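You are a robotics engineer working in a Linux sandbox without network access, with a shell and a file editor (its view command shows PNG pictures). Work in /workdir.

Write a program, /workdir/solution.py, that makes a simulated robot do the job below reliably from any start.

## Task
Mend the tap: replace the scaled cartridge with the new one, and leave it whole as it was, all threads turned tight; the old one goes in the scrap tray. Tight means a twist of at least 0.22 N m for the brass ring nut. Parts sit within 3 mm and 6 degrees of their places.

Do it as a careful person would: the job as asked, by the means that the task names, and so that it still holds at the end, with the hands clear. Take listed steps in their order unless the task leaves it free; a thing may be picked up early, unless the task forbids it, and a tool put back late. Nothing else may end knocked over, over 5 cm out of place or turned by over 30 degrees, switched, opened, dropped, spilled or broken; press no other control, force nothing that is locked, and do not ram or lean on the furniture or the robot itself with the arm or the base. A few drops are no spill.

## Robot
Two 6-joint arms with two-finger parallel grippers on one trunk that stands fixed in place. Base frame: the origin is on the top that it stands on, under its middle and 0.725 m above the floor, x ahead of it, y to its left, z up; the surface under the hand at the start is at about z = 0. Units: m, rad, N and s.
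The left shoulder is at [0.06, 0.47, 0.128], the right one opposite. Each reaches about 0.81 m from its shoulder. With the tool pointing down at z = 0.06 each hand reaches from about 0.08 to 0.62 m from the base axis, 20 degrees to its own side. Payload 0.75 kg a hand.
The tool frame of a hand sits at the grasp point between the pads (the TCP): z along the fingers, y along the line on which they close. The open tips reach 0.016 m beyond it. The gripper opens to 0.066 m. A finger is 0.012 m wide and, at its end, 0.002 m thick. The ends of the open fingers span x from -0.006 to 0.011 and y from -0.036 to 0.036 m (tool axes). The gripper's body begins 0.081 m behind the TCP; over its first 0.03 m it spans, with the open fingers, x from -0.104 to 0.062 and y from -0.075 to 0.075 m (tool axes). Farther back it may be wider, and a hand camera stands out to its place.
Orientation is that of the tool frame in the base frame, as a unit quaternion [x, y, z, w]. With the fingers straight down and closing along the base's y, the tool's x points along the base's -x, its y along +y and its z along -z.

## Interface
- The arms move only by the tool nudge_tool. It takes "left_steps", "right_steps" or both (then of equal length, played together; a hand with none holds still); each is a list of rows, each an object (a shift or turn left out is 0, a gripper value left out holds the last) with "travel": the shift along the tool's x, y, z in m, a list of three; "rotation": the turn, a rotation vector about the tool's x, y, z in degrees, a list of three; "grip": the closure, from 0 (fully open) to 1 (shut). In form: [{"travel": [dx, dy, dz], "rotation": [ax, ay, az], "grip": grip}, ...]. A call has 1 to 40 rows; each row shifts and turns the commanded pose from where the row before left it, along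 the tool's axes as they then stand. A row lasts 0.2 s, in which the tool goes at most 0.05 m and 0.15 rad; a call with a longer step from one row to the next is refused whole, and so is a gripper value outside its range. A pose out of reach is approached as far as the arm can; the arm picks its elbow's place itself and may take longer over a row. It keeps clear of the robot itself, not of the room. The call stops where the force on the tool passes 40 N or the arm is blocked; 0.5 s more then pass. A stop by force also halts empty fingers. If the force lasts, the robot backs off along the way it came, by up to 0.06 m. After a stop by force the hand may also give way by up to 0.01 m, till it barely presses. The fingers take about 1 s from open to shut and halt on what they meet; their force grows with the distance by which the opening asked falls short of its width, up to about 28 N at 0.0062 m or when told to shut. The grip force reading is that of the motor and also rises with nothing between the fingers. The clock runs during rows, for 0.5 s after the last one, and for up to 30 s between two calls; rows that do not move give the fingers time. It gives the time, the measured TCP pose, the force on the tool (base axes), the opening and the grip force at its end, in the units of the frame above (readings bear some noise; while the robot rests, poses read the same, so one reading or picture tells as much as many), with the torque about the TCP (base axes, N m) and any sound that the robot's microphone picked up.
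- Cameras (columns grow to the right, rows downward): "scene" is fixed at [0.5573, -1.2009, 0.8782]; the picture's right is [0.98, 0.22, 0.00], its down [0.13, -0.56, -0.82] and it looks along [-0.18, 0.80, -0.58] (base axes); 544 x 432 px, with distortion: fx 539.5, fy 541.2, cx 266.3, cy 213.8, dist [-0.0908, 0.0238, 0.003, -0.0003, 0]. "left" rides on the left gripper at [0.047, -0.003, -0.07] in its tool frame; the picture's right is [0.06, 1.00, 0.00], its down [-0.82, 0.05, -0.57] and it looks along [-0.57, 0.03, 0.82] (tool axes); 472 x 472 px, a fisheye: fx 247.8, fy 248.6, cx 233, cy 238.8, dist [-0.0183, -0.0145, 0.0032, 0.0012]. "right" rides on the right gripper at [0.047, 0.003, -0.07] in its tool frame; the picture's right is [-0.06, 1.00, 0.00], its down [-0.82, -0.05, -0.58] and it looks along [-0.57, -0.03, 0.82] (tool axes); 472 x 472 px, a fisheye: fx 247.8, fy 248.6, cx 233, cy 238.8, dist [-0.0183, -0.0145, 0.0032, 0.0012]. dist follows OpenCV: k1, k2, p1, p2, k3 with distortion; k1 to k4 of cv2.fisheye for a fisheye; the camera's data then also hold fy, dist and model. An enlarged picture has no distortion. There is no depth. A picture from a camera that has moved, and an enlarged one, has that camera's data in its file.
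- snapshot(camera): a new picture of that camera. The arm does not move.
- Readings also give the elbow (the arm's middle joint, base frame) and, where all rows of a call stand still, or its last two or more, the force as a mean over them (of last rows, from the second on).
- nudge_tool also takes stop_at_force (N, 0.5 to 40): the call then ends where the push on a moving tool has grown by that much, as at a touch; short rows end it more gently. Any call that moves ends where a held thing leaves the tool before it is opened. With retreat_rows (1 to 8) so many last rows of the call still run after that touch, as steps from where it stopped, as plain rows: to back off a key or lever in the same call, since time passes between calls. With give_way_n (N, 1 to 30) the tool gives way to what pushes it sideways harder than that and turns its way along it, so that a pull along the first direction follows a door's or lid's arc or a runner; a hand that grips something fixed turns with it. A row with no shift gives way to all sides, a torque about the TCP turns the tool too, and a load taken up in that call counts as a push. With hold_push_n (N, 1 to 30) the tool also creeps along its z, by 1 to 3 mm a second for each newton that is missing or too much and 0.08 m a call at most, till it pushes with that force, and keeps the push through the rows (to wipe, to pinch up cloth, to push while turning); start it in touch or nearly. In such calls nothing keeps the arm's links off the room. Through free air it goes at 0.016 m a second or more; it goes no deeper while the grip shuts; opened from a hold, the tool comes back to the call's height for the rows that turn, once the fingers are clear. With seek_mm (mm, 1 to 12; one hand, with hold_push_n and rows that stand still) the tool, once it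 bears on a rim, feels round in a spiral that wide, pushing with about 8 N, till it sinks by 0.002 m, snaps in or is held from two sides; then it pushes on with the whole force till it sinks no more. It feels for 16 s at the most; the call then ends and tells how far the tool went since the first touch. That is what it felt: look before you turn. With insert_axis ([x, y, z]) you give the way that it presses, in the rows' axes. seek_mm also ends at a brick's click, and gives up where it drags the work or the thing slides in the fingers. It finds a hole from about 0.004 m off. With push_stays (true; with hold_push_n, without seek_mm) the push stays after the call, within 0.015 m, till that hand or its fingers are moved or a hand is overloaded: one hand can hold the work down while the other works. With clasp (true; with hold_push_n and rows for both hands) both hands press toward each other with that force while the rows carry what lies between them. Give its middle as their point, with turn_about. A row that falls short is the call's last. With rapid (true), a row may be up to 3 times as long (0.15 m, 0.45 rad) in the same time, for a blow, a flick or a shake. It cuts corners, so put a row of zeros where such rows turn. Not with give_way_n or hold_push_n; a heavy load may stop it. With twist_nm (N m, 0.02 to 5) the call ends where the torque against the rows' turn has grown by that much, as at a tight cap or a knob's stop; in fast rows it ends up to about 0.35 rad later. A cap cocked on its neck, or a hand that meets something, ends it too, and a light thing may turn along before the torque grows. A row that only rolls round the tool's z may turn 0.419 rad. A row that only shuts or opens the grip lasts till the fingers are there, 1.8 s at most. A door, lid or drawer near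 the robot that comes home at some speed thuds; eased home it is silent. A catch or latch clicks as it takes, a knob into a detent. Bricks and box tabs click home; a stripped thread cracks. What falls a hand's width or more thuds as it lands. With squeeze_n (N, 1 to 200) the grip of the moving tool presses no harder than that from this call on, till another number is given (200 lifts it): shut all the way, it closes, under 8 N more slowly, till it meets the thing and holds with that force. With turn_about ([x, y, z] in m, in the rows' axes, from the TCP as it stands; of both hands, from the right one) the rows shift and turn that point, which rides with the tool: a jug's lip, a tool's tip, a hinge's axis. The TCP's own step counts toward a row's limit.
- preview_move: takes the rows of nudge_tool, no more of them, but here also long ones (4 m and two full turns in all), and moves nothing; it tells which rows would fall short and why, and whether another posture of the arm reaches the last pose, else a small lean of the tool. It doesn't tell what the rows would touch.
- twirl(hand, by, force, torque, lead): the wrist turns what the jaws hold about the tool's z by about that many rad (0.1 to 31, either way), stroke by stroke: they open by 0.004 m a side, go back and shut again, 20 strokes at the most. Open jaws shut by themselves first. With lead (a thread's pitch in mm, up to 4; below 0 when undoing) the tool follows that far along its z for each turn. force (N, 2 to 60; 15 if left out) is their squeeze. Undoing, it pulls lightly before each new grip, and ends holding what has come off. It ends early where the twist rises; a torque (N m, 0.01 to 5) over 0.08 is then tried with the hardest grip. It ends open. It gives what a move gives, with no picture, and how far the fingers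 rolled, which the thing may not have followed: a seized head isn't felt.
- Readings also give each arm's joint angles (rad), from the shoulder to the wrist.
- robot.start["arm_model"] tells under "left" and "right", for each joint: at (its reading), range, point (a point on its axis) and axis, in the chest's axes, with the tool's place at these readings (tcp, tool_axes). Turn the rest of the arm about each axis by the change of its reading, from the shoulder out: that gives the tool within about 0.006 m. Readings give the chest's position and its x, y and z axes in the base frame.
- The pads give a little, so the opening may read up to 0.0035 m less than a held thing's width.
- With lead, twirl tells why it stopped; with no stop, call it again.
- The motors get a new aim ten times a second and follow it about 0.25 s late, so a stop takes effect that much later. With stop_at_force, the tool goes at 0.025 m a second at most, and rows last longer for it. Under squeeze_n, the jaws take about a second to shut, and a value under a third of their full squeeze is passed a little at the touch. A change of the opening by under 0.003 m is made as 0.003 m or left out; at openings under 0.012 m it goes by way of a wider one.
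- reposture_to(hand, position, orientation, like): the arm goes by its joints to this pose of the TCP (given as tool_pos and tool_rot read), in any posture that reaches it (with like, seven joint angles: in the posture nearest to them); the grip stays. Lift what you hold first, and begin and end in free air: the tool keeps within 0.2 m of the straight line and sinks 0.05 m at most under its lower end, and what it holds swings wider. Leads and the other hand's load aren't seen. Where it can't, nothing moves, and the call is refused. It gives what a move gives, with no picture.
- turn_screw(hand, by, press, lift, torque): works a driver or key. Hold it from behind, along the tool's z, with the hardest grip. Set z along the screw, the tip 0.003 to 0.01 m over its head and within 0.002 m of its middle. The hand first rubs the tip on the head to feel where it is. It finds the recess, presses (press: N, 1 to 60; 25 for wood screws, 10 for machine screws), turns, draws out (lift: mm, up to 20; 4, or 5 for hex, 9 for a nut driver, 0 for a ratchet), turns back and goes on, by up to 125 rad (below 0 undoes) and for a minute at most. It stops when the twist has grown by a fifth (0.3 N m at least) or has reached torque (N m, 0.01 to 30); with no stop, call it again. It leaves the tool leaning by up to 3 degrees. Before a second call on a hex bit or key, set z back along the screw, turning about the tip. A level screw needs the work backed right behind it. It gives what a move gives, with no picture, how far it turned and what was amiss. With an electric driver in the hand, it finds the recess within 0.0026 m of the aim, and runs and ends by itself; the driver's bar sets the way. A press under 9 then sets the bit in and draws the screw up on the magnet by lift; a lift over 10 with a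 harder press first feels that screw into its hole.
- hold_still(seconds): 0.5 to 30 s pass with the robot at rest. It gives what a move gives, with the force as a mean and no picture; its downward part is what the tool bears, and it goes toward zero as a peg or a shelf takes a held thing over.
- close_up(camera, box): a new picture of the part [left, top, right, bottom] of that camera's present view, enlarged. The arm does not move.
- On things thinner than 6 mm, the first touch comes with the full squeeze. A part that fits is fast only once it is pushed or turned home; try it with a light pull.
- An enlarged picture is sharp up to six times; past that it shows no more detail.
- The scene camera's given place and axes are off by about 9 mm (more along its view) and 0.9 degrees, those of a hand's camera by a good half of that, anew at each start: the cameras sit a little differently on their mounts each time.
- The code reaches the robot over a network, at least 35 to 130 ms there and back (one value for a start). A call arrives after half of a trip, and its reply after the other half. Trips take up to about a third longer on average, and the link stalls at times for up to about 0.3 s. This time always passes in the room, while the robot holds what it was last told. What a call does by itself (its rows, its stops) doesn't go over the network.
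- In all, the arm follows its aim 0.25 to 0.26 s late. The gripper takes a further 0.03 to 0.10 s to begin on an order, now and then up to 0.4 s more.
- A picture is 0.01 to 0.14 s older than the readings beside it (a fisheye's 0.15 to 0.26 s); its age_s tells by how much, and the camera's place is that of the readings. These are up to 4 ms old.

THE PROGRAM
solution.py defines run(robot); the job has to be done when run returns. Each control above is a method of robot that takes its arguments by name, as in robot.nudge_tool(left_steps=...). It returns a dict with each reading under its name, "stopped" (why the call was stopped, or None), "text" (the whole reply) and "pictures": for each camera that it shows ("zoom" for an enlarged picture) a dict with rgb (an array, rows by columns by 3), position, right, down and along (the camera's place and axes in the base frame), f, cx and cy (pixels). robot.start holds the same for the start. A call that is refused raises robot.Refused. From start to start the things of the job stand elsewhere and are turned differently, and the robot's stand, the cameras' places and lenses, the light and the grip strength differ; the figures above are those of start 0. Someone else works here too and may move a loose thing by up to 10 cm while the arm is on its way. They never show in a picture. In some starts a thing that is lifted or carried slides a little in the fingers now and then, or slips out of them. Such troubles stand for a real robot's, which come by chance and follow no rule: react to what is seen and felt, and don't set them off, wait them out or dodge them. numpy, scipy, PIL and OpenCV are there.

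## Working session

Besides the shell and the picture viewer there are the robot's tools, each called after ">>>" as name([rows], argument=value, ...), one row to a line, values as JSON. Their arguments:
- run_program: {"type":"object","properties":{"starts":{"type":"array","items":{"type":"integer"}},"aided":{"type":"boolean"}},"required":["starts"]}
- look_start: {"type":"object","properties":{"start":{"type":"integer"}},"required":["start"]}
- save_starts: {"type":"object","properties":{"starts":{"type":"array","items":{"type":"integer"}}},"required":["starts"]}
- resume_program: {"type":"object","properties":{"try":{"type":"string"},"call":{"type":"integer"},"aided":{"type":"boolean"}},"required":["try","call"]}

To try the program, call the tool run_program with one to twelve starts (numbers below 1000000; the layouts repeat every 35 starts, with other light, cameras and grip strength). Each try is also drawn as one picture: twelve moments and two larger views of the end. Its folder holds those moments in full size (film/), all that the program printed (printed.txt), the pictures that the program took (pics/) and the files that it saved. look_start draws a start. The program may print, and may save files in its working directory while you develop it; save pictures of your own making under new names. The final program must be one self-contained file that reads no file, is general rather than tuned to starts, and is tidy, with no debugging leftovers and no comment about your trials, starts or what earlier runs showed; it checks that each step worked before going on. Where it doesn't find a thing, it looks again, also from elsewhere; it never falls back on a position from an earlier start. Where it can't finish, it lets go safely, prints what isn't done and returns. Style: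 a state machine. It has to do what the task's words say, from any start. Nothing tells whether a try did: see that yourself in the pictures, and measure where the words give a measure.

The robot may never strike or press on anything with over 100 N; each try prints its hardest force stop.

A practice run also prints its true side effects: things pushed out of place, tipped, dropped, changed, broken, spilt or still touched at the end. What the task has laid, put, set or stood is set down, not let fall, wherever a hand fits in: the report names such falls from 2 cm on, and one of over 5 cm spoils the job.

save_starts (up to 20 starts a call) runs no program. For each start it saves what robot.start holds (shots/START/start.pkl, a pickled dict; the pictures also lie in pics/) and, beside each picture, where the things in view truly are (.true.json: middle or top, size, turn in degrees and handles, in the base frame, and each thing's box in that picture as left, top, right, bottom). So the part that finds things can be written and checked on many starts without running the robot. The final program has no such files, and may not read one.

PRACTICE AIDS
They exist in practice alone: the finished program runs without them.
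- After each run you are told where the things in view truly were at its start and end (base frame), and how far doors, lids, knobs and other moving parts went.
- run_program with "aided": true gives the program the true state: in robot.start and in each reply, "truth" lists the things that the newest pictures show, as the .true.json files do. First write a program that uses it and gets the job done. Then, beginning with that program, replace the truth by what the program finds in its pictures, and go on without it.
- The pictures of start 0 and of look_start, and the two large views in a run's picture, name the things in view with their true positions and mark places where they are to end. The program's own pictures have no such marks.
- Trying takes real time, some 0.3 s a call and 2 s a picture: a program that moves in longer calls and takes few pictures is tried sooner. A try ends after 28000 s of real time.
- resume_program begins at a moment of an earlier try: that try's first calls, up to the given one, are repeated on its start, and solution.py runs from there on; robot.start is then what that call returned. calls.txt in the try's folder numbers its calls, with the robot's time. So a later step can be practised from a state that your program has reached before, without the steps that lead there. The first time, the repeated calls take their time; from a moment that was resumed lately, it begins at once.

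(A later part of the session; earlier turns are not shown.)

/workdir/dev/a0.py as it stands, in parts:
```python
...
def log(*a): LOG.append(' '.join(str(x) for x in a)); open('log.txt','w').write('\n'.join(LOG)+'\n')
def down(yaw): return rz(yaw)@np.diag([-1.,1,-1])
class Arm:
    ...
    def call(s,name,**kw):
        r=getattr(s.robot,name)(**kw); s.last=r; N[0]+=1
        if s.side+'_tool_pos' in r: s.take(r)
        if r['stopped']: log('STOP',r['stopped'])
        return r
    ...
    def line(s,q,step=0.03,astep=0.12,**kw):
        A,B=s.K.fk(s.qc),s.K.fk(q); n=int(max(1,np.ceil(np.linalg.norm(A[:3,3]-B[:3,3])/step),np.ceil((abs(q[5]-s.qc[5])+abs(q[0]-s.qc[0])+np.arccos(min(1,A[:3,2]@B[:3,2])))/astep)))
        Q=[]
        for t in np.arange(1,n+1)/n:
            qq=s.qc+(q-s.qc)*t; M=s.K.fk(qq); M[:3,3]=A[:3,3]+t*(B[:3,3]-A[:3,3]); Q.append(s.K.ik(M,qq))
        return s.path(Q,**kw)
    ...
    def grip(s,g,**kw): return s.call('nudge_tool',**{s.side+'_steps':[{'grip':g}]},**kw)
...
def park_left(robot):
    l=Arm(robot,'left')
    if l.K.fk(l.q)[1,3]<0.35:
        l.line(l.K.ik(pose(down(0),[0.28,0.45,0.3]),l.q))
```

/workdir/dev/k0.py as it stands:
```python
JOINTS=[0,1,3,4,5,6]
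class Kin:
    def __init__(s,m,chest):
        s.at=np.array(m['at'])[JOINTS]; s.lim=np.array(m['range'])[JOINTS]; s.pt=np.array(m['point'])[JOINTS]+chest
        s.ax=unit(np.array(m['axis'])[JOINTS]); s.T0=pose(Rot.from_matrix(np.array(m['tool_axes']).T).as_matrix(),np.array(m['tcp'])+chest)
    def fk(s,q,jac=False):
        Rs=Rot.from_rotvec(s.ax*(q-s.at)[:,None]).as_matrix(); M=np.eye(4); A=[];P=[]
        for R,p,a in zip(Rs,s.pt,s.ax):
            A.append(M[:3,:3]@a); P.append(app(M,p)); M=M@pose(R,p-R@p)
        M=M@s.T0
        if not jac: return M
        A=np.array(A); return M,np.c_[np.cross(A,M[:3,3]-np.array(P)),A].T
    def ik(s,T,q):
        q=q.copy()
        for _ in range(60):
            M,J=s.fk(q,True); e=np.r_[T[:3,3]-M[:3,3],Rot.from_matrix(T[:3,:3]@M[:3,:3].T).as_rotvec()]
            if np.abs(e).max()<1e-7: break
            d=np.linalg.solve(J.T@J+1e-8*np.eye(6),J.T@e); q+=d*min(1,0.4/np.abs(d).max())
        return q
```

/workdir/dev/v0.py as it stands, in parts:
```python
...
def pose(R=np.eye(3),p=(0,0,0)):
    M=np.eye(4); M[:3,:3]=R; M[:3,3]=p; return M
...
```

View /workdir/start0/pics/000_scene.png

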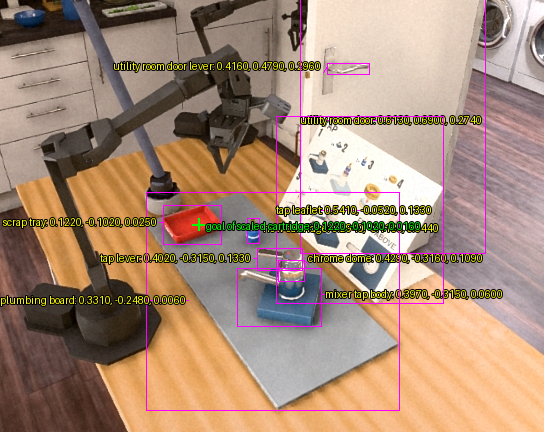

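```bash
cd /workdir; grep -v "^      " runs/011_start8/log.txt | cut -c1-150 | sed -n 1,45p; head -c 1500 runs/011_start8/calls.txt
```

```text
calib 10 0.24113133045447027 [5.59 5.99 8.95 1.22] [-0.14  0.05 -0.19  1.92 -2.63 -0.49] [-6.94  0.89  6.99] [ 0.09 -0.21 -0.01]
36 set p [  41.3 -160.5   30.1] tilt [0.2 0.1] yaw -0.0 lag [ 2  7 11 -2 -1  4] f [1. 0. 4.] tz 0.07 gap 0.0411 32.8 
49 grip dome p [ -0.5   0.3 112.2] tilt [-0.1 -0.1] yaw -0.0 lag [ 4 -3 15 -2 -3  1] f [-1. -2.  1.] tz -0.07 gap 0.0558 33.6 
50 pull p [ -0.4   0.4 112.2] tilt [-0.2 -0.2] yaw -0.1 lag [ 4 -9  9 -3  6  1] f [-4. -5. -6.] tz -0.15 gap 0.0558 33.4 
51 pull p [ -0.4   0.4 112.2] tilt [-0.2 -0.3] yaw -0.0 lag [  3 -13   3  -3  15   1] f [-2. -2. -8.] tz -0.09 gap 0.0558 33.4 
52 pull p [ -1.1  -1.4 115.7] tilt [-0.5 -1. ] yaw 0.1 lag [  4 -15   4  -3   3   4] f [ -2.  -3. -10.] tz -0.11 gap 0.0549 30.2 {'heard': 'pop'}
53 pull p [ -1.   -1.3 117.6] tilt [-0.5 -1.1] yaw 0.1 lag [  4 -18   2  -3   6   4] f [-1. -1. -5.] tz -0.09 gap 0.0549 30.0 
54 pull p [ -0.9  -1.3 120.6] tilt [-0.6 -1.2] yaw 0.1 lag [  4 -20   2  -3   6   4] f [-0. -0. -6.] tz -0.12 gap 0.0549 29.7 
55 pull p [ -0.8  -1.5 122.7] tilt [-0.6 -1.3] yaw 0.1 lag [  4 -22  -2  -3   9   4] f [ 2.  2. -6.] tz -0.08 gap 0.0549 30.3 
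66 set p [  39.1 -249.7   27.7] tilt [ 0.1 -0. ] yaw 0.1 lag [ -7   8  10 -12  -2  11] f [-2. -0.  8.] tz 0.13 gap 0.0549 29.9 
78 grip nut p [  0.2  -0.2 116.1] tilt [ 0.1 -0.1] yaw -60.1 lag [ 5 -3 10  3  1  2] f [ 0. -1.  2.] tz -0.03 gap 0.0486 32.7 
80 turn p [ -0.1  -0.2 117.2] tilt [ 0.1 -0.2] yaw -120.3 lag [ 4 -6  4  4  9 -4] f [-1. -3. -5.] tz -0.08 gap 0.0486 33.2 
90 grip nut p [  0.1  -0.1 117.3] tilt [-0.  -0.1] yaw -60.0 lag [ -8 -16  19  -3  -7   1] f [2. 4. 0.] tz 0.07 gap 0.0486 33.0 
92 turn p [ -0.1   0.  118.9] tilt [-0.1 -0.2] yaw -120.3 lag [ -8 -19  12  -4   1  -4] f [-1.  0. -8.] tz -0.1 gap 0.0486 33.2 
103 grip nut p [  0.5  -0.3 120.7] tilt [-0.2 -0.1] yaw -60.2 lag [-10 -11  22  -4 -16   2] f [-5. -5. -0.] tz -0.04 gap 0.0486 32.2 
105 turn p [ -0.1  -0.2 122. ] tilt [-0.4 -0.5] yaw -120.6 lag [-11 -18  21  -4 -15  -7] f [-3. -1. -0.] tz -0.13 gap 0.0486 32.2 
120 grip nut p [ -0.3   1.  120.4] tilt [-0.  -0.2] yaw -60.3 lag [ -2 -23  31  -4 -21   4] f [-4. -6. -1.] tz -0.04 gap 0.0486 32.5 
122 turn p [  0.1   0.4 125.1] tilt [-0.2 -0.6] yaw -120.9 lag [ -1 -28  38  -3 -31  -5] f [-3. -5. -3.] tz -0.06 gap 0.0486 32.9 
133 set p [ -59.8 -239.9   30.9] tilt [-0.1  0.1] yaw -0.0 lag [-13   3  31 -15 -25   7] f [0. 1. 3.] tz -0.05 gap 0.0486 32.9 
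146 grip old p [  1.7  -0.2 132.9] tilt [ 0.  -0.3] yaw 0.0 lag [ -3 -30  45  -1 -24  -2] f [6. 6. 2.] tz -0.08 gap 0.0105 33.1 
150 pull p [  1.7  -0.1 132.9] tilt [ 0.  -0.4] yaw 0.0 lag [ -4 -34  40   0 -19  -3] f [ 1.  1. -3.] tz -0.06 gap 0.0105 32.5 
151 pull p [  1.5  -0.8 133.2] tilt [-0.1 -0.6] yaw 0.0 lag [ -4 -36  31   0 -12  -3] f [ -2.  -3. -12.] tz -0.04 gap 0.0107 33.1 
152 pull p [  1.1  -1.1 135.7] tilt [-0.1 -0.8] yaw 0.3 lag [ -4 -37  28   0 -11   1] f [ -2.  -3. -14.] tz -0.13 gap 0.0107 33.4 
153 pull p [  1.   -1.  137.9] tilt [-0.2 -0.9] yaw 0.4 lag [ -4 -39  26   0  -8   3] f [ -2.  -3. -15.] tz -0.08 gap 0.0107 33.0 
154 pull p [  0.6  -1.1 141. ] tilt [-0.3 -0.9] yaw 0.4 lag [ -4 -40  24  -2  -8   4] f [ -2.  -2. -14.] tz -0.09 gap 0.0107 32.6 
155 pull p [  0.4  -1.  144.3] tilt [-0.4 -1.1] yaw 0.4 lag [ -4 -42  25  -2 -10   4] f [ -1.  -2. -15.] tz -0.08 gap 0.0109 33.2 
166 set p [-119.5 -159.9   72.3] tilt [ 0.1 -0.1] yaw -0.1 lag [  2  -1  30   1 -19   3] f [1. 0. 3.] tz 0.07 gap 0.0105 33.0 
STOP stopped in row 1 (right hand): the force on the tool passed its limit at 40 N (the readings are from after the stop); the commanded pose is now t
201 grip new p [-57.9 151.6  64.3] tilt [-0.   2.7] yaw 0.7 lag [  1  58 -21 -10   3  13] f [-1.  1. 18.] tz 0.02 gap 0.0 0.0 {'stops so far': '1, the
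219 push p [  2.6   2.3 182.1] tilt [0.2 1. ] yaw -0.1 lag [ 15  55   1 -22  -1  26] f [1. 0. 3.] tz 0.03 gap 0.0 0.0 {'stops so far': '1, the hardest
220 push p [  2.9   3.2 179.1] tilt [0.3 1.1] yaw -0.1 lag [ 15  53   7 -22  -3  26] f [2. 1. 4.] tz 0.08 gap 0.0 0.2 {'stops so far': '1, the hardest
221 push p [  2.7   3.2 174.8] tilt [0.2 1. ] yaw -0.1 lag [ 14  53   7 -22  -4  25] f [2. 1. 3.] tz 0.07 gap 0.0 0.1 {'stops so far': '1, the hardest
222 push p [  3.    3.3 171. ] tilt [0.3 1. ] yaw -0.1 lag [ 15  54   6 -22  -3  25] f [2. 2. 3.] tz 0.09 gap 0.0 0.0 {'stops so far': '1, the hardest
223 push p [  3.    3.4 166.9] tilt [0.2 1. ] yaw -0.1 lag [ 15  53   7 -22  -5  25] f [1. 2. 3.] tz 0.04 gap 0.0 0.0 {'stops so far': '1, the hardest
224 push p [  3.    3.7 162.4] tilt [0.2 1. ] yaw -0.1 lag [ 14  52   7 -22  -4  25] f [1. 1. 3.] tz 0.05 gap 0.0 0.1 {'stops so far': '1, the hardest
225 push p [  3.2   4.4 159.9] tilt [0.3 1.1] yaw -0.2 lag [ 14  52  12 -22  -6  24] f [1. 1. 3.] tz 0.1 gap 0.0 0.1 {'stops so far': '1, the hardest 
226 push p [  3.3   4.4 156.3] tilt [0.3 1.1] yaw -0.2 lag [ 15  52  13 -22  -8  24] f [1. 1. 3.] tz 0.05 gap 0.0 0.1 {'stops so far': '1, the hardest
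227 push p [  3.3   4.6 152.2] tilt [0.2 0.9] yaw -0.2 lag [ 14  50  16 -22 -11  24] f [1. 1. 3.] tz -0.08 gap 0.0 0.1 {'stops so far': '1, the hardes
228 push p [  3.4   4.4 147.7] tilt [0.2 0.9] yaw -0.2 lag [ 15  51  13 -22 -10  24] f [1. 1. 3.] tz -0.08 gap 0.0 0.2 {'stops so far': '1, the hardes
229 push p [  3.3   5.1 144.9] tilt [0.2 1. ] yaw -0.2 lag [ 14  50  18 -22 -13  24] f [1. 1. 3.] tz -0.07 gap 0.0 0.0 {'stops so far': '1, the hardes
230 push p [  3.8   5.3 141.1] tilt [0.2 1. ] yaw -0.2 lag [ 15  50  20 -22 -14  24] f [1. 1. 4.] tz -0.05 gap 0.0 0.1 {'stops so far': '1, the hardes
231 push p [  3.8   4.8 136.8] tilt [0.2 1. ] yaw -0.2 lag [ 15  52  16 -22 -12  24] f [1. 1. 3.] tz -0.04 gap 0.0 0.0 {'stops so far': '1, the hardes
248 grip nut p [ -58.3 -240.8   30.2] tilt [-0.1  0. ] yaw -0.5 lag [ 25  55   8 -34  -2  67] f [-1.  0.  3.] tz 0.06 gap 0.0486 32.4 {'stops so far':
278 push p [  0.6   1.3 140. ] tilt [-0. -0.] yaw -119.9 lag [ 15  50  10 -15 -17  28] f [-2. -3.  1.] tz 0.09 gap 0.0486 33.0 {'stops so far': '1, th
279 push p [  1.6   3.3 138.6] tilt [0.1 0.4] yaw -119.9 lag [ 15  49  18 -15 -16  28] f [1. 0. 3.] tz 0.08 gap 0.0486 33.1 {'stops so far': '1, the h
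1 4.0 s nudge_tool
2 6.7 s nudge_tool
3 6.8 s close_up
4 9.3 s nudge_tool
5 9.4 s close_up
6 13.3 s nudge_tool
7 13.4 s close_up
8 16.2 s nudge_tool
9 16.4 s close_up
10 18.5 s nudge_tool
11 18.6 s close_up
12 22.1 s nudge_tool
13 22.3 s close_up
14 25.5 s nudge_tool
15 25.7 s close_up
16 34.4 s nudge_tool
17 35.6 s nudge_tool
18 35.7 s close_up
19 39.0 s nudge_tool
20 39.1 s close_up
21 42.4 s nudge_tool
22 42.6 s close_up
23 46.3 s nudge_tool
24 48.1 s nudge_tool
25 50.0 s nudge_tool
26 51.7 s nudge_tool
27 53.1 s nudge_tool
28 54.9 s nudge_tool
29 60.1 s nudge_tool
30 61.4 s nudge_tool
31 63.6 s nudge_tool
32 65.6 s nudge_tool
33 67.5 s nudge_tool
34 68.9 s nudge_tool
35 70.6 s nudge_tool
36 72.0 s nudge_tool
37 73.3 s nudge_tool
38 74.9 s nudge_tool
39 75.1 s snapshot
40 75.2 s close_up
41 75.4 s close_up
42 77.2 s nudge_tool
43 79.4 s nudge_tool
44 80.9 s nudge_tool
45 82.8 s nudge_tool
46 84.4 s nudge_tool
47 86.1 s nudge_tool
48 87.7 s nudge_tool
49 89.5 s nudge_tool
50 91.1 s nudge_tool
51 92.5 s nudge_tool
52 94.0 s nudge_tool
53 95.5 s nudge_tool
54 96.9 s nudge_tool
55 98.4 s nudge_tool
56 101.6 s nudge_tool
57 101.7 s snapshot
58 101.9 s close_up
59 102.0 s close_up
60 103.2 s nudge_tool
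61 106.1 s nudge_tool
62 108.2 s nudge_tool
63 110.0 s nudge_tool
64 111.7 s nudge_tool
65 113.1 s nudge_tool
66 114.6 s nudge_tool
67 115.6 s nudge_tool
68 117.3 s nudge_tool
69 117.4 s snapshot
70 117.5 s close_up
71 117.7 s close_up
72 119.5 s nudge_tool
73 122.4 s nudge_tool
7
```

```bash
cd /workdir; cat tools/summ.py; python tools/summ.py | cut -c1-220
```

```text
import json,pickle,numpy as np,cv2
np.set_printoptions(precision=3,suppress=True)
ims=[]
for s in range(35):
    st=pickle.load(open(f'shots/{s}/start.pkl','rb'))
    T={}
    for c in ['scene','left','right']:
        for t in json.load(open(f'shots/{s}/pics/000_{c}.true.json'))['things']:
            if 'centre' in t: T[t['name']]=t
    g=lambda n:(T[n]['centre'],T[n].get('yaw')) if n in T else None
    print(s,'dome',g('chrome dome'),'lev',g('tap lever')[1],'new',g('new cartridge'),'tray',g('scrap tray'),'board',g('plumbing board'),'leaf',g('tap leaflet'))
    print('    ',[ (n) for n in T if n not in ['chrome dome','tap lever','new cartridge','scrap tray','plumbing board','tap leaflet','mixer tap body']], st['left_tool_pos'],st['right_tool_pos'],st['pictures']['scene']['position'], T['mixer tap body']['size'],T['tap lever']['size'],T['new cartridge']['size'])
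    ims.append(st['pictures']['scene']['rgb'])
print(st.keys()); print(st['arm_model']); print(st['text']); print({k:v for k,v in st['pictures']['left'].items() if k!='rgb'})
for k in range(3):
    sub=ims[k*12:k*12+12]
    while len(sub)<12: sub.append(np.zeros_like(ims[0]))
    cv2.imwrite(f'pics/m{k}.png',np.vstack([np.hstack(sub[i*4:i*4+4]) for i in range(3)])[:,:,::-1])
0 dome ([0.429, -0.316, 0.109], -90.0) lev -90.0 new ([0.294, -0.113, 0.044], 10.0) tray ([0.122, -0.102, 0.025], -46.0) board ([0.331, -0.248, 0.006], -46.0) leaf ([0.541, -0.052, 0.133], -45.0)
     ['utility room door lever', 'utility room door'] [0.2857, 0.5519, 0.3237] [0.2917, -0.3006, 0.3551] [ 0.557 -1.201  0.878] [0.14, 0.183, 0.095] [0.042, 0.096, 0.024] [0.035, 0.035, 0.063]
1 dome ([0.311, -0.241, 0.109], -36.0) lev -36.0 new ([0.23, -0.156, 0.044], 83.0) tray None board ([0.306, -0.259, 0.006], -45.0) leaf None
     ['utility room door lever', 'utility room door'] [0.2853, 0.5515, 0.3234] [0.3, -0.4208, 0.3489] [-0.584  0.019  0.806] [0.14, 0.183, 0.095] [0.042, 0.096, 0.024] [0.035, 0.035, 0.063]
2 dome ([0.286, -0.223, 0.109], -92.0) lev -92.0 new ([0.365, 0.022, 0.044], -145.0) tray None board ([0.301, -0.184, 0.006], -87.0) leaf ([0.587, -0.138, 0.133], -89.0)
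     [] [0.3961, 0.4696, 0.2875] [0.3902, -0.4301, 0.2943] [-0.162 -0.52   0.854] [0.14, 0.183, 0.095] [0.042, 0.096, 0.024] [0.035, 0.035, 0.063]
3 dome ([0.349, -0.265, 0.109], -31.0) lev -31.0 new ([0.239, -0.12, 0.044], 62.0) tray ([0.127, -0.18, 0.025], -40.0) board ([0.35, -0.303, 0.006], -40.0) leaf None
     ['utility room door lever', 'utility room door'] [0.2861, 0.5513, 0.3238] [0.2726, -0.4074, 0.3707] [-1.26   0.39   1.075] [0.14, 0.183, 0.095] [0.042, 0.096, 0.024] [0.035, 0.035, 0.063]
4 dome ([0.275, -0.138, 0.109], -91.0) lev -91.0 new ([0.28, 0.03, 0.044], 42.0) tray None board ([0.276, -0.053, 0.006], -89.0) leaf ([0.55, -0.12, 0.133], -90.0)
     [] [0.3002, 0.471, 0.3277] [0.2832, -0.2123, 0.3336] [-0.418 -0.649  1.054] [0.14, 0.183, 0.095] [0.042, 0.096, 0.024] [0.035, 0.035, 0.063]
5 dome ([0.312, -0.071, 0.109], -124.0) lev -124.0 new ([0.351, 0.123, 0.044], 178.0) tray ([0.233, 0.157, 0.025], -109.0) board ([0.308, -0.004, 0.006], -89.0) leaf ([0.6, 0.04, 0.133], -89.0)
     [] [0.2712, 0.1013, 0.2931] [0.2568, -0.1316, 0.2945] [0.002 0.099 0.973] [0.14, 0.183, 0.095] [0.042, 0.096, 0.024] [0.035, 0.035, 0.063]
6 dome ([0.332, -0.197, 0.109], -86.0) lev -86.0 new ([0.353, -0.03, 0.044], 20.0) tray None board ([0.297, -0.176, 0.006], -86.0) leaf ([0.587, -0.159, 0.133], -91.0)
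     [] [0.3961, 0.47, 0.2882] [0.34, -0.3482, 0.2953] [-0.451  0.834  0.956] [0.14, 0.183, 0.095] [0.042, 0.096, 0.024] [0.035, 0.035, 0.063]
7 dome ([0.358, -0.356, 0.109], -17.0) lev -17.0 new ([0.247, -0.1, 0.044], 133.0) tray None board ([0.347, -0.284, 0.006], -39.0) leaf None
     ['utility room door lever', 'utility room door'] [0.2856, 0.5517, 0.3238] [0.3711, -0.4221, 0.2951] [-0.702  0.063  1.221] [0.14, 0.183, 0.095] [0.042, 0.096, 0.024] [0.035, 0.035, 0.063]
8 dome ([0.353, -0.112, 0.109], -108.0) lev -108.0 new ([0.346, 0.07, 0.044], -173.0) tray ([0.215, 0.108, 0.025], -91.0) board ([0.309, -0.079, 0.006], -88.0) leaf ([0.587, -0.065, 0.133], -90.0)
     [] [0.2754, 0.0867, 0.2932] [0.2871, -0.208, 0.2942] [-0.318 -0.606  0.351] [0.14, 0.183, 0.095] [0.042, 0.096, 0.024] [0.035, 0.035, 0.063]
9 dome ([0.284, -0.257, 0.109], -103.0) lev -103.0 new ([0.297, -0.114, 0.044], -52.0) tray None board ([0.32, -0.182, 0.006], -88.0) leaf ([0.595, -0.15, 0.133], -90.0)
     [] [0.3961, 0.4713, 0.2875] [0.3208, -0.361, 0.2948] [-0.234  0.636  0.713] [0.14, 0.183, 0.095] [0.042, 0.096, 0.024] [0.035, 0.035, 0.063]
10 dome ([0.316, -0.252, 0.109], -64.0) lev -64.0 new ([0.378, -0.065, 0.044], -159.0) tray None board ([0.3, -0.17, 0.006], -87.0) leaf ([0.597, -0.119, 0.133], -89.0)
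     [] [0.3963, 0.4682, 0.2887] [0.303, -0.3637, 0.2952] [-0.268  0.595  0.728] [0.14, 0.183, 0.095] [0.042, 0.096, 0.024] [0.035, 0.035, 0.063]
11 dome ([0.254, -0.287, 0.109], -40.0) lev -40.0 new ([0.259, -0.093, 0.044], 173.0) tray ([0.1, -0.123, 0.025], -46.0) board ([0.31, -0.267, 0.006], -46.0) leaf ([0.506, -0.039, 0.133], -51.0)
     ['utility room door lever', 'utility room door'] [0.2856, 0.5513, 0.3239] [0.3097, -0.3213, 0.2952] [ 0.051 -1.317  1.386] [0.14, 0.183, 0.095] [0.042, 0.096, 0.024] [0.035, 0.035, 0.063]
12 dome ([0.359, -0.084, 0.109], -71.0) lev -71.0 new ([0.379, 0.077, 0.044], -97.0) tray ([0.235, 0.097, 0.025], -114.0) board ([0.307, -0.076, 0.006], -88.0) leaf ([0.591, -0.031, 0.133], -93.0)
     [] [0.2708, 0.1009, 0.2928] [0.2592, -0.1263, 0.2935] [-0.571 -0.766  0.451] [0.14, 0.183, 0.095] [0.042, 0.096, 0.024] [0.035, 0.035, 0.063]
13 dome ([0.387, -0.285, 0.109], -97.0) lev -97.0 new ([0.283, -0.133, 0.044], -124.0) tray None board ([0.333, -0.276, 0.006], -50.0) leaf None
     ['utility room door lever', 'utility room door'] [0.2856, 0.5519, 0.3236] [0.3133, -0.4296, 0.2955] [-1.587  0.461  1.435] [0.14, 0.183, 0.095] [0.042, 0.096, 0.024] [0.035, 0.035, 0.063]
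14 dome ([0.336, -0.147, 0.109], -68.0) lev -68.0 new ([0.335, -0.015, 0.044], -108.0) tray ([0.264, 0.107, 0.025], -89.0) board ([0.318, -0.142, 0.006], -89.0) leaf ([0.596, -0.172, 0.133], -91.0)
     [] [0.396, 0.4684, 0.2883] [0.2761, -0.2218, 0.2945] [-0.04   0.57   0.958] [0.14, 0.183, 0.095] [0.042, 0.096, 0.024] [0.035, 0.035, 0.063]
15 dome ([0.36, -0.251, 0.109], -62.0) lev -62.0 new ([0.219, -0.143, 0.044], 22.0) tray ([0.107, -0.12, 0.025], -47.0) board ([0.315, -0.267, 0.006], -47.0) leaf ([0.454, 0.024, 0.133], -48.0)
     ['utility room door lever', 'utility room door'] [0.2855, 0.5511, 0.3233] [0.2854, -0.306, 0.2953] [-0.597  0.149  0.755] [0.14, 0.183, 0.095] [0.042, 0.096, 0.024] [0.035, 0.035, 0.063]
16 dome ([0.352, -0.257, 0.109], -66.0) lev -66.0 new ([0.249, -0.086, 0.044], -167.0) tray None board ([0.324, -0.259, 0.006], -45.0) leaf None
     ['utility room door lever', 'utility room door'] [0.2856, 0.5515, 0.3236] [0.3187, -0.4705, 0.2956] [-0.537 -0.055  0.855] [0.14, 0.183, 0.095] [0.042, 0.096, 0.024] [0.035, 0.035, 0.063]
17 dome ([0.401, -0.299, 0.109], -22.0) lev -22.0 new ([0.297, -0.225, 0.044], -74.0) tray ([0.117, -0.149, 0.025], -42.0) board ([0.335, -0.281, 0.006], -42.0) leaf ([0.502, -0.042, 0.133], -46.0)
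     ['utility room door lever', 'utility room door'] [0.2855, 0.5515, 0.3236] [0.2974, -0.3443, 0.2951] [ 0.346 -1.439  1.322] [0.14, 0.183, 0.095] [0.042, 0.096, 0.024] [0.035, 0.035, 0.063]
18 dome ([0.436, -0.32, 0.109], -94.0) lev -94.0 new ([0.253, -0.185, 0.044], -34.0) tray None board ([0.345, -0.253, 0.006], -44.0) leaf None
     ['utility room door lever', 'utility room door'] [0.2853, 0.5518, 0.3235] [0.3038, -0.4702, 0.2957] [-0.711  0.181  0.427] [0.14, 0.183, 0.095] [0.042, 0.096, 0.024] [0.035, 0.035, 0.063]
19 dome ([0.396, -0.303, 0.109], -59.0) lev -59.0 new ([0.257, -0.081, 0.044], 135.0) tray ([0.127, -0.117, 0.025], -50.0) board ([0.325, -0.277, 0.006], -50.0) leaf None
     ['utility room door lever', 'utility room door'] [0.2858, 0.5511, 0.3236] [0.2712, -0.3189, 0.3595] [ 0.437 -0.937  1.251] [0.14, 0.183, 0.095] [0.042, 0.096, 0.024] [0.035, 0.035, 0.063]
20 dome ([0.345, -0.319, 0.109], -21.0) lev -21.0 new ([0.379, -0.154, 0.044], 11.0) tray ([0.165, -0.164, 0.025], -98.0) board ([0.359, -0.271, 0.006], -48.0) leaf None
     ['utility room door lever', 'utility room door'] [0.2849, 0.5521, 0.3233] [0.2683, -0.4013, 0.367] [ 0.251 -0.931  1.242] [0.14, 0.183, 0.095] [0.042, 0.096, 0.024] [0.035, 0.035, 0.063]
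21 dome ([0.325, -0.058, 0.109], -49.0) lev -49.0 new ([0.348, 0.114, 0.044], 84.0) tray ([0.2, 0.155, 0.025], -81.0) board ([0.292, -0.001, 0.006], -88.0) leaf ([0.584, -0.101, 0.133], -92.0)
     [] [0.2589, 0.1287, 0.2934] [0.3095, -0.1695, 0.2941] [-0.946  1.394  1.211] [0.14, 0.183, 0.095] [0.042, 0.096, 0.024] [0.035, 0.035, 0.063]
22 dome ([0.357, -0.227, 0.109], -40.0) lev -40.0 new ([0.267, -0.088, 0.044], -106.0) tray ([0.119, -0.118, 0.025], -49.0) board ([0.321, -0.273, 0.006], -49.0) leaf None
     ['utility room door lever', 'utility room door'] [0.2854, 0.5518, 0.3237] [0.248, -0.338, 0.3696] [ 0.33  -1.076  1.03 ] [0.14, 0.183, 0.095] [0.042, 0.096, 0.024] [0.035, 0.035, 0.063]
23 dome ([0.332, -0.262, 0.109], -54.0) lev -54.0 new ([0.238, -0.174, 0.044], -42.0) tray None board ([0.341, -0.268, 0.006], -42.0) leaf None
     ['utility room door lever', 'utility room door'] [0.2855, 0.5513, 0.3233] [0.3413, -0.4509, 0.2948] [-0.908  0.256  0.904] [0.14, 0.183, 0.095] [0.042, 0.096, 0.024] [0.035, 0.035, 0.063]
24 dome ([0.341, -0.271, 0.109], 14.0) lev 14.0 new ([0.25, -0.167, 0.044], -31.0) tray ([0.112, -0.115, 0.025], -44.0) board ([0.327, -0.253, 0.006], -44.0) leaf ([0.566, -0.095, 0.133], -48.0)
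     ['utility room door lever', 'utility room door'] [0.2861, 0.5515, 0.3235] [0.2889, -0.3033, 0.2955] [-0.837  0.217  1.001] [0.14, 0.183, 0.095] [0.042, 0.096, 0.024] [0.035, 0.035, 0.063]
25 dome ([0.304, -0.16, 0.109], -73.0) lev -73.0 new ([0.346, 0.054, 0.044], -7.0) tray None board None leaf None
     [] [0.3961, 0.4682, 0.288] [0.3919, -0.4391, 0.2946] [-0.164  0.516  0.903] [0.14, 0.183, 0.095] [0.042, 0.096, 0.024] [0.035, 0.035, 0.063]
26 dome ([0.381, -0.316, 0.109], -46.0) lev -46.0 new ([0.266, -0.192, 0.044], -51.0) tray ([0.11, -0.103, 0.025], -45.0) board ([0.322, -0.246, 0.006], -45.0) leaf ([0.526, -0.039, 0.133], -46.0)
     ['utility room door lever', 'utility room door'] [0.2859, 0.5514, 0.3235] [0.2941, -0.363, 0.2953] [ 0.392 -1.067  1.069] [0.14, 0.183, 0.095] [0.042, 0.096, 0.024] [0.035, 0.035, 0.063]
27 dome ([0.222, -0.036, 0.109], -93.0) lev -93.0 new ([0.318, 0.092, 0.044], 128.0) tray ([0.182, 0.169, 0.025], -117.0) board ([0.281, -0.013, 0.006], -85.0) leaf ([0.579, -0.078, 0.133], -90.0)
     [] [0.2961, 0.1942, 0.2937] [0.2759, -0.0821, 0.2928] [-0.254 -0.693  1.077] [0.14, 0.183, 0.095] [0.042, 0.096, 0.024] [0.035, 0.035, 0.063]
28 dome ([0.356, -0.063, 0.109], -87.0) lev -87.0 new ([0.369, 0.103, 0.044], -36.0) tray ([0.216, 0.134, 0.025], -68.0) board ([0.294, -0.075, 0.006], -84.0) leaf ([0.595, -0.043, 0.133], -91.0)
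     [] [0.2604, 0.1268, 0.3227] [0.2724, -0.0946, 0.2931] [-0.505  0.754  1.389] [0.14, 0.183, 0.095] [0.042, 0.096, 0.024] [0.035, 0.035, 0.063]
29 dome ([0.293, -0.181, 0.109], -43.0) lev -43.0 new ([0.356, -0.01, 0.044], 38.0) tray None board ([0.312, -0.175, 0.006], -89.0) leaf ([0.6, -0.167, 0.133], -90.0)
     [] [0.396, 0.47, 0.2882] [0.3677, -0.456, 0.2948] [-0.121  0.576  0.853] [0.14, 0.183, 0.095] [0.042, 0.096, 0.024] [0.035, 0.035, 0.063]
30 dome ([0.368, -0.268, 0.109], -23.0) lev -23.0 new ([0.278, -0.084, 0.044], 122.0) tray None board ([0.346, -0.276, 0.006], -48.0) leaf None
     ['utility room door lever', 'utility room door'] [0.2858, 0.5511, 0.3234] [0.3489, -0.4502, 0.3156] [ 0.708 -1.205  0.774] [0.14, 0.183, 0.095] [0.042, 0.096, 0.024] [0.035, 0.035, 0.063]
31 dome ([0.344, -0.295, 0.109], -14.0) lev -14.0 new ([0.305, -0.133, 0.044], -150.0) tray None board ([0.343, -0.27, 0.006], -45.0) leaf None
     ['utility room door lever', 'utility room door'] [0.2853, 0.5516, 0.3232] [0.3696, -0.4421, 0.2947] [-1.149  0.447  1.188] [0.14, 0.183, 0.095] [0.042, 0.096, 0.024] [0.035, 0.035, 0.063]
32 dome ([0.296, -0.13, 0.109], -72.0) lev -72.0 new ([0.376, 0.112, 0.044], -120.0) tray ([0.217, 0.059, 0.025], -175.0) board ([0.306, -0.07, 0.006], -89.0) leaf ([0.595, -0.084, 0.133], -92.0)
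     [] [0.3964, 0.4703, 0.2861] [0.3041, -0.1806, 0.2939] [-0.405  0.793  1.067] [0.14, 0.183, 0.095] [0.042, 0.096, 0.024] [0.035, 0.035, 0.063]
33 dome ([0.393, -0.335, 0.109], -66.0) lev -66.0 new ([0.304, -0.085, 0.044], 74.0) tray None board ([0.335, -0.252, 0.006], -44.0) leaf ([0.533, -0.071, 0.133], -45.0)
     ['utility room door lever', 'utility room door'] [0.2854, 0.5516, 0.3238] [0.3397, -0.3683, 0.3271] [ 0.267 -0.906  0.736] [0.14, 0.183, 0.095] [0.042, 0.096, 0.024] [0.035, 0.035, 0.063]
34 dome ([0.289, -0.161, 0.109], -116.0) lev -116.0 new ([0.354, 0.043, 0.044], -168.0) tray ([0.236, 0.108, 0.025], -20.0) board ([0.302, -0.053, 0.006], -87.0) leaf ([0.597, -0.028, 0.133], -92.0)
     [] [0.3963, 0.4686, 0.2875] [0.2846, -0.2101, 0.2941] [-0.107 -0.494  1.206] [0.14, 0.183, 0.095] [0.042, 0.096, 0.024] [0.035, 0.035, 0.063]
dict_keys(['stopped', 'text', 'time_s', 'left_tool_pos', 'left_tool_rot', 'left_ft_force', 'left_ft_torque', 'left_finger_gap', 'left_grasp_force', 'left_joint angles', 'left_elbow', 'right_tool_pos', 'right_tool_rot', '
{'left': {'at': [0.00559, -0.04573, 0.00017, 1.42593, -0.00192, 1.78303, 0.00541], 'range': [[-3.05433, 3.05433], [-1.81514, 1.22173], [0.0, 0.0], [0.03491, 3.10669], [-3.05433, 3.05433], [-1.8326, 2.19911], [-3.05433, 3
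time_s: 0.0
left_tool_pos: [0.3963, 0.4686, 0.2875]
left_tool_rot: [-0.001, 1.0, 0.001, -0.01]
left_ft_force: [0.6, -0.9, 0.0]
left_ft_torque: [-0.03, -0.04, -0.01]
left_finger_gap: 0.0661
left_grasp_force: 0.1
left_joint angles: [0.005, -0.045, 0.0, 1.426, -0.002, 1.784, 0.005]
left_elbow: [0.106, 0.4702, 0.43]
right_tool_pos: [0.2846, -0.2101, 0.2941]
right_tool_rot: [-0.003, 1.0, -0.008, -0.007]
right_ft_force: [-0.1, 0.3, 0.7]
right_ft_torque: [-0.02, -0.01, -0.03]
right_finger_gap: 0.0661
right_grasp_force: 0.1
right_joint angles: [0.859, -0.014, 0.0, 1.367, 0.0, 1.81, 0.852]
right_elbow: [0.0959, -0.428, 0.429]
chest position: [-0.0001, 0.0, 0.128]
chest axes: [[1.0, -0.0002, 0.0], [0.0002, 1.0, 0.0], [0.0, 0.0, 1.0]]
{'position': array([0.349, 0.465, 0.358]), 'right': array([-0.06 ,  0.998,  0.004]), 'down': array([0.828, 0.048, 0.559]), 'along': array([ 0.558,  0.037, -0.829]), 'f': 247.8, 'cx': 233.0, 'cy': 238.8, 'fy': 248.6, 'dis
```

```bash
cd /workdir/dev; cat v0.py k0.py a0.py - > ../solution.py <<'E'
def run(robot):
    park_left(robot); a=Arm(robot,'right')
    q0=a.K.ik(pose(down(0.6),[.33,-.25,.25]),a.q)
    def nud(t=(0,0,0),r=(0,0,0),n=1,**kw): a.call('nudge_tool',right_steps=[dict(travel=list(t),rotation=list(r),**kw)]*n)
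    def check(tag):
        o=[]
        for s in(1,-1):
            a.line(q0+s*0.06); a.line(q0,wait=2); o.append(a.K.fk(a.q)[:3,3]*1000)
        log(tag,'mid',(o[0]+o[1])/2,'half',(o[0]-o[1])/2)
    check('first'); check('again'); check('again')
    for d in(.0002,.0004,.0006,.0009,.0015):
        nud((0,.01,0),n=2); p=[]
        for i in range(12): nud((0,d,0)); p.append((a.K.fk(a.q)[:3,3]*1000)@a.K.fk(q0)[:3,1])
        log(d,np.diff(p)); nud((0,-.02-12*d,0)); check('after small')
    for i in range(5): a.grip(1); a.grip(0)
    check('after grips')
    for i in range(3): nud(r=(0,0,8),n=18); nud(r=(0,0,-8),n=36); nud(r=(0,0,8),n=18)
    check('after rolls')
    for i in range(3): nud(r=(0,0,20),n=7); nud(r=(0,0,-20),n=14); nud(r=(0,0,20),n=7)
    check('after fast rolls')
E
```

```text
(no output)
```

>>> run_program(starts=[9], aided=true)

```text
start 9: the program ran to its end; ended at 212 s after 142 calls; force stops 0; side effects: none; picture: runs/012_start9/film.png
truly, at the start (base frame, m): mixer tap body middle [0.253, -0.25, 0.06], turned -103.0 degrees; new cartridge middle [0.297, -0.114, 0.044], turned -52.0 degrees; chrome dome middle [0.284, -0.257, 0.109], turned -103.0 degrees; tap lever middle [0.258, -0.251, 0.133], turned -103.0 degrees; scrap tray top [0.261, 0.066, 0.016], turned -88.0 degrees; plumbing board middle [0.32, -0.182, 0.006], turned -88.0 degrees; tap leaflet middle [0.595, -0.15, 0.133], turned -90.0 degrees
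truly, at the end (base frame, m): mixer tap body middle [0.253, -0.25, 0.06], turned -103.0 degrees; new cartridge middle [0.297, -0.114, 0.044], turned -52.0 degrees; chrome dome middle [0.284, -0.257, 0.109], turned -103.0 degrees; tap lever middle [0.258, -0.251, 0.133], turned -103.0 degrees; scrap tray top [0.261, 0.066, 0.016], turned -88.0 degrees; plumbing board middle [0.32, -0.182, 0.006], turned -88.0 degrees; tap leaflet middle [0.595, -0.15, 0.133], turned -90.0 degrees; scrap tray middle [0.261, 0.066, 0.025], turned -88.0 degrees
```

```bash
cd /workdir; cat runs/012*/log.txt
```

```text
first mid [ 329.45 -250.6   247.24] half [-2.34  1.49 -5.05]
again mid [ 330.43 -250.19  249.25] half [-1.66  2.09 -5.74]
again mid [ 330.34 -250.9   247.05] half [-2.08  0.69 -4.66]
0.0002 [-0.    0.    0.82  0.    0.    0.    0.    0.66  0.    0.93  0.  ]
after small mid [ 330.45 -249.28  248.62] half [-1.74  1.99 -6.5 ]
0.0004 [-0.    0.54  0.    0.72  0.5   0.45  0.42  0.2   0.56  0.    0.  ]
after small mid [ 330.51 -250.39  247.34] half [-1.7   0.62 -5.24]
0.0006 [0.64 0.62 0.05 0.64 0.81 0.69 0.51 0.98 0.05 0.92 0.91]
after small mid [ 330.56 -249.68  247.19] half [-2.44  1.72 -5.99]
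0.0009 [0.62 1.33 0.56 0.   1.64 0.67 1.13 1.   0.81 0.65 0.89]
after small mid [ 330.42 -250.07  248.29] half [-1.6   1.84 -4.29]
0.0015 [1.87 1.73 1.53 2.02 1.43 1.09 1.93 0.84 1.64 0.82 1.9 ]
after small mid [ 331.01 -250.55  246.9 ] half [-2.5   0.95 -5.89]
after grips mid [ 331.22 -250.25  248.15] half [-2.    1.93 -5.55]
after rolls mid [ 330.46 -250.08  246.6 ] half [-2.73  2.   -4.5 ]
after fast rolls mid [ 330.19 -250.66  247.11] half [-2.4   1.54 -6.01]
```

```bash
cd /workdir; cat > /tmp/v.py <<'E'
import pickle,cv2,numpy as np
st,W,x,data=pickle.load(open('runs/011_start8/data.pkl','rb'))
print([(i,d[0]) for i,d in enumerate(data) if i%2])
ims=[cv2.resize(d[1]['rgb'][:,:,::-1],(330,330)) for d in data[:20]]
cv2.imwrite('pics/a.png',np.vstack([np.hstack(ims[i:i+5]) for i in range(0,20,5)]))
E
python /tmp/v.py
```

```text
[(1, 'parked'), (3, 'dome lifted'), (5, 'parked'), (7, 'nut lifted'), (9, 'parked'), (11, 'old'), (13, 'old lifted'), (15, 'parked'), (17, 'empty'), (19, 'empty'), (21, 'new'), (23, 'new'), (25, 'new over'), (27, 'new in'), (29, 'nut'), (31, 'nut over'), (33, 'nut on'), (35, 'nut tight'), (37, 'nut tight')]
```

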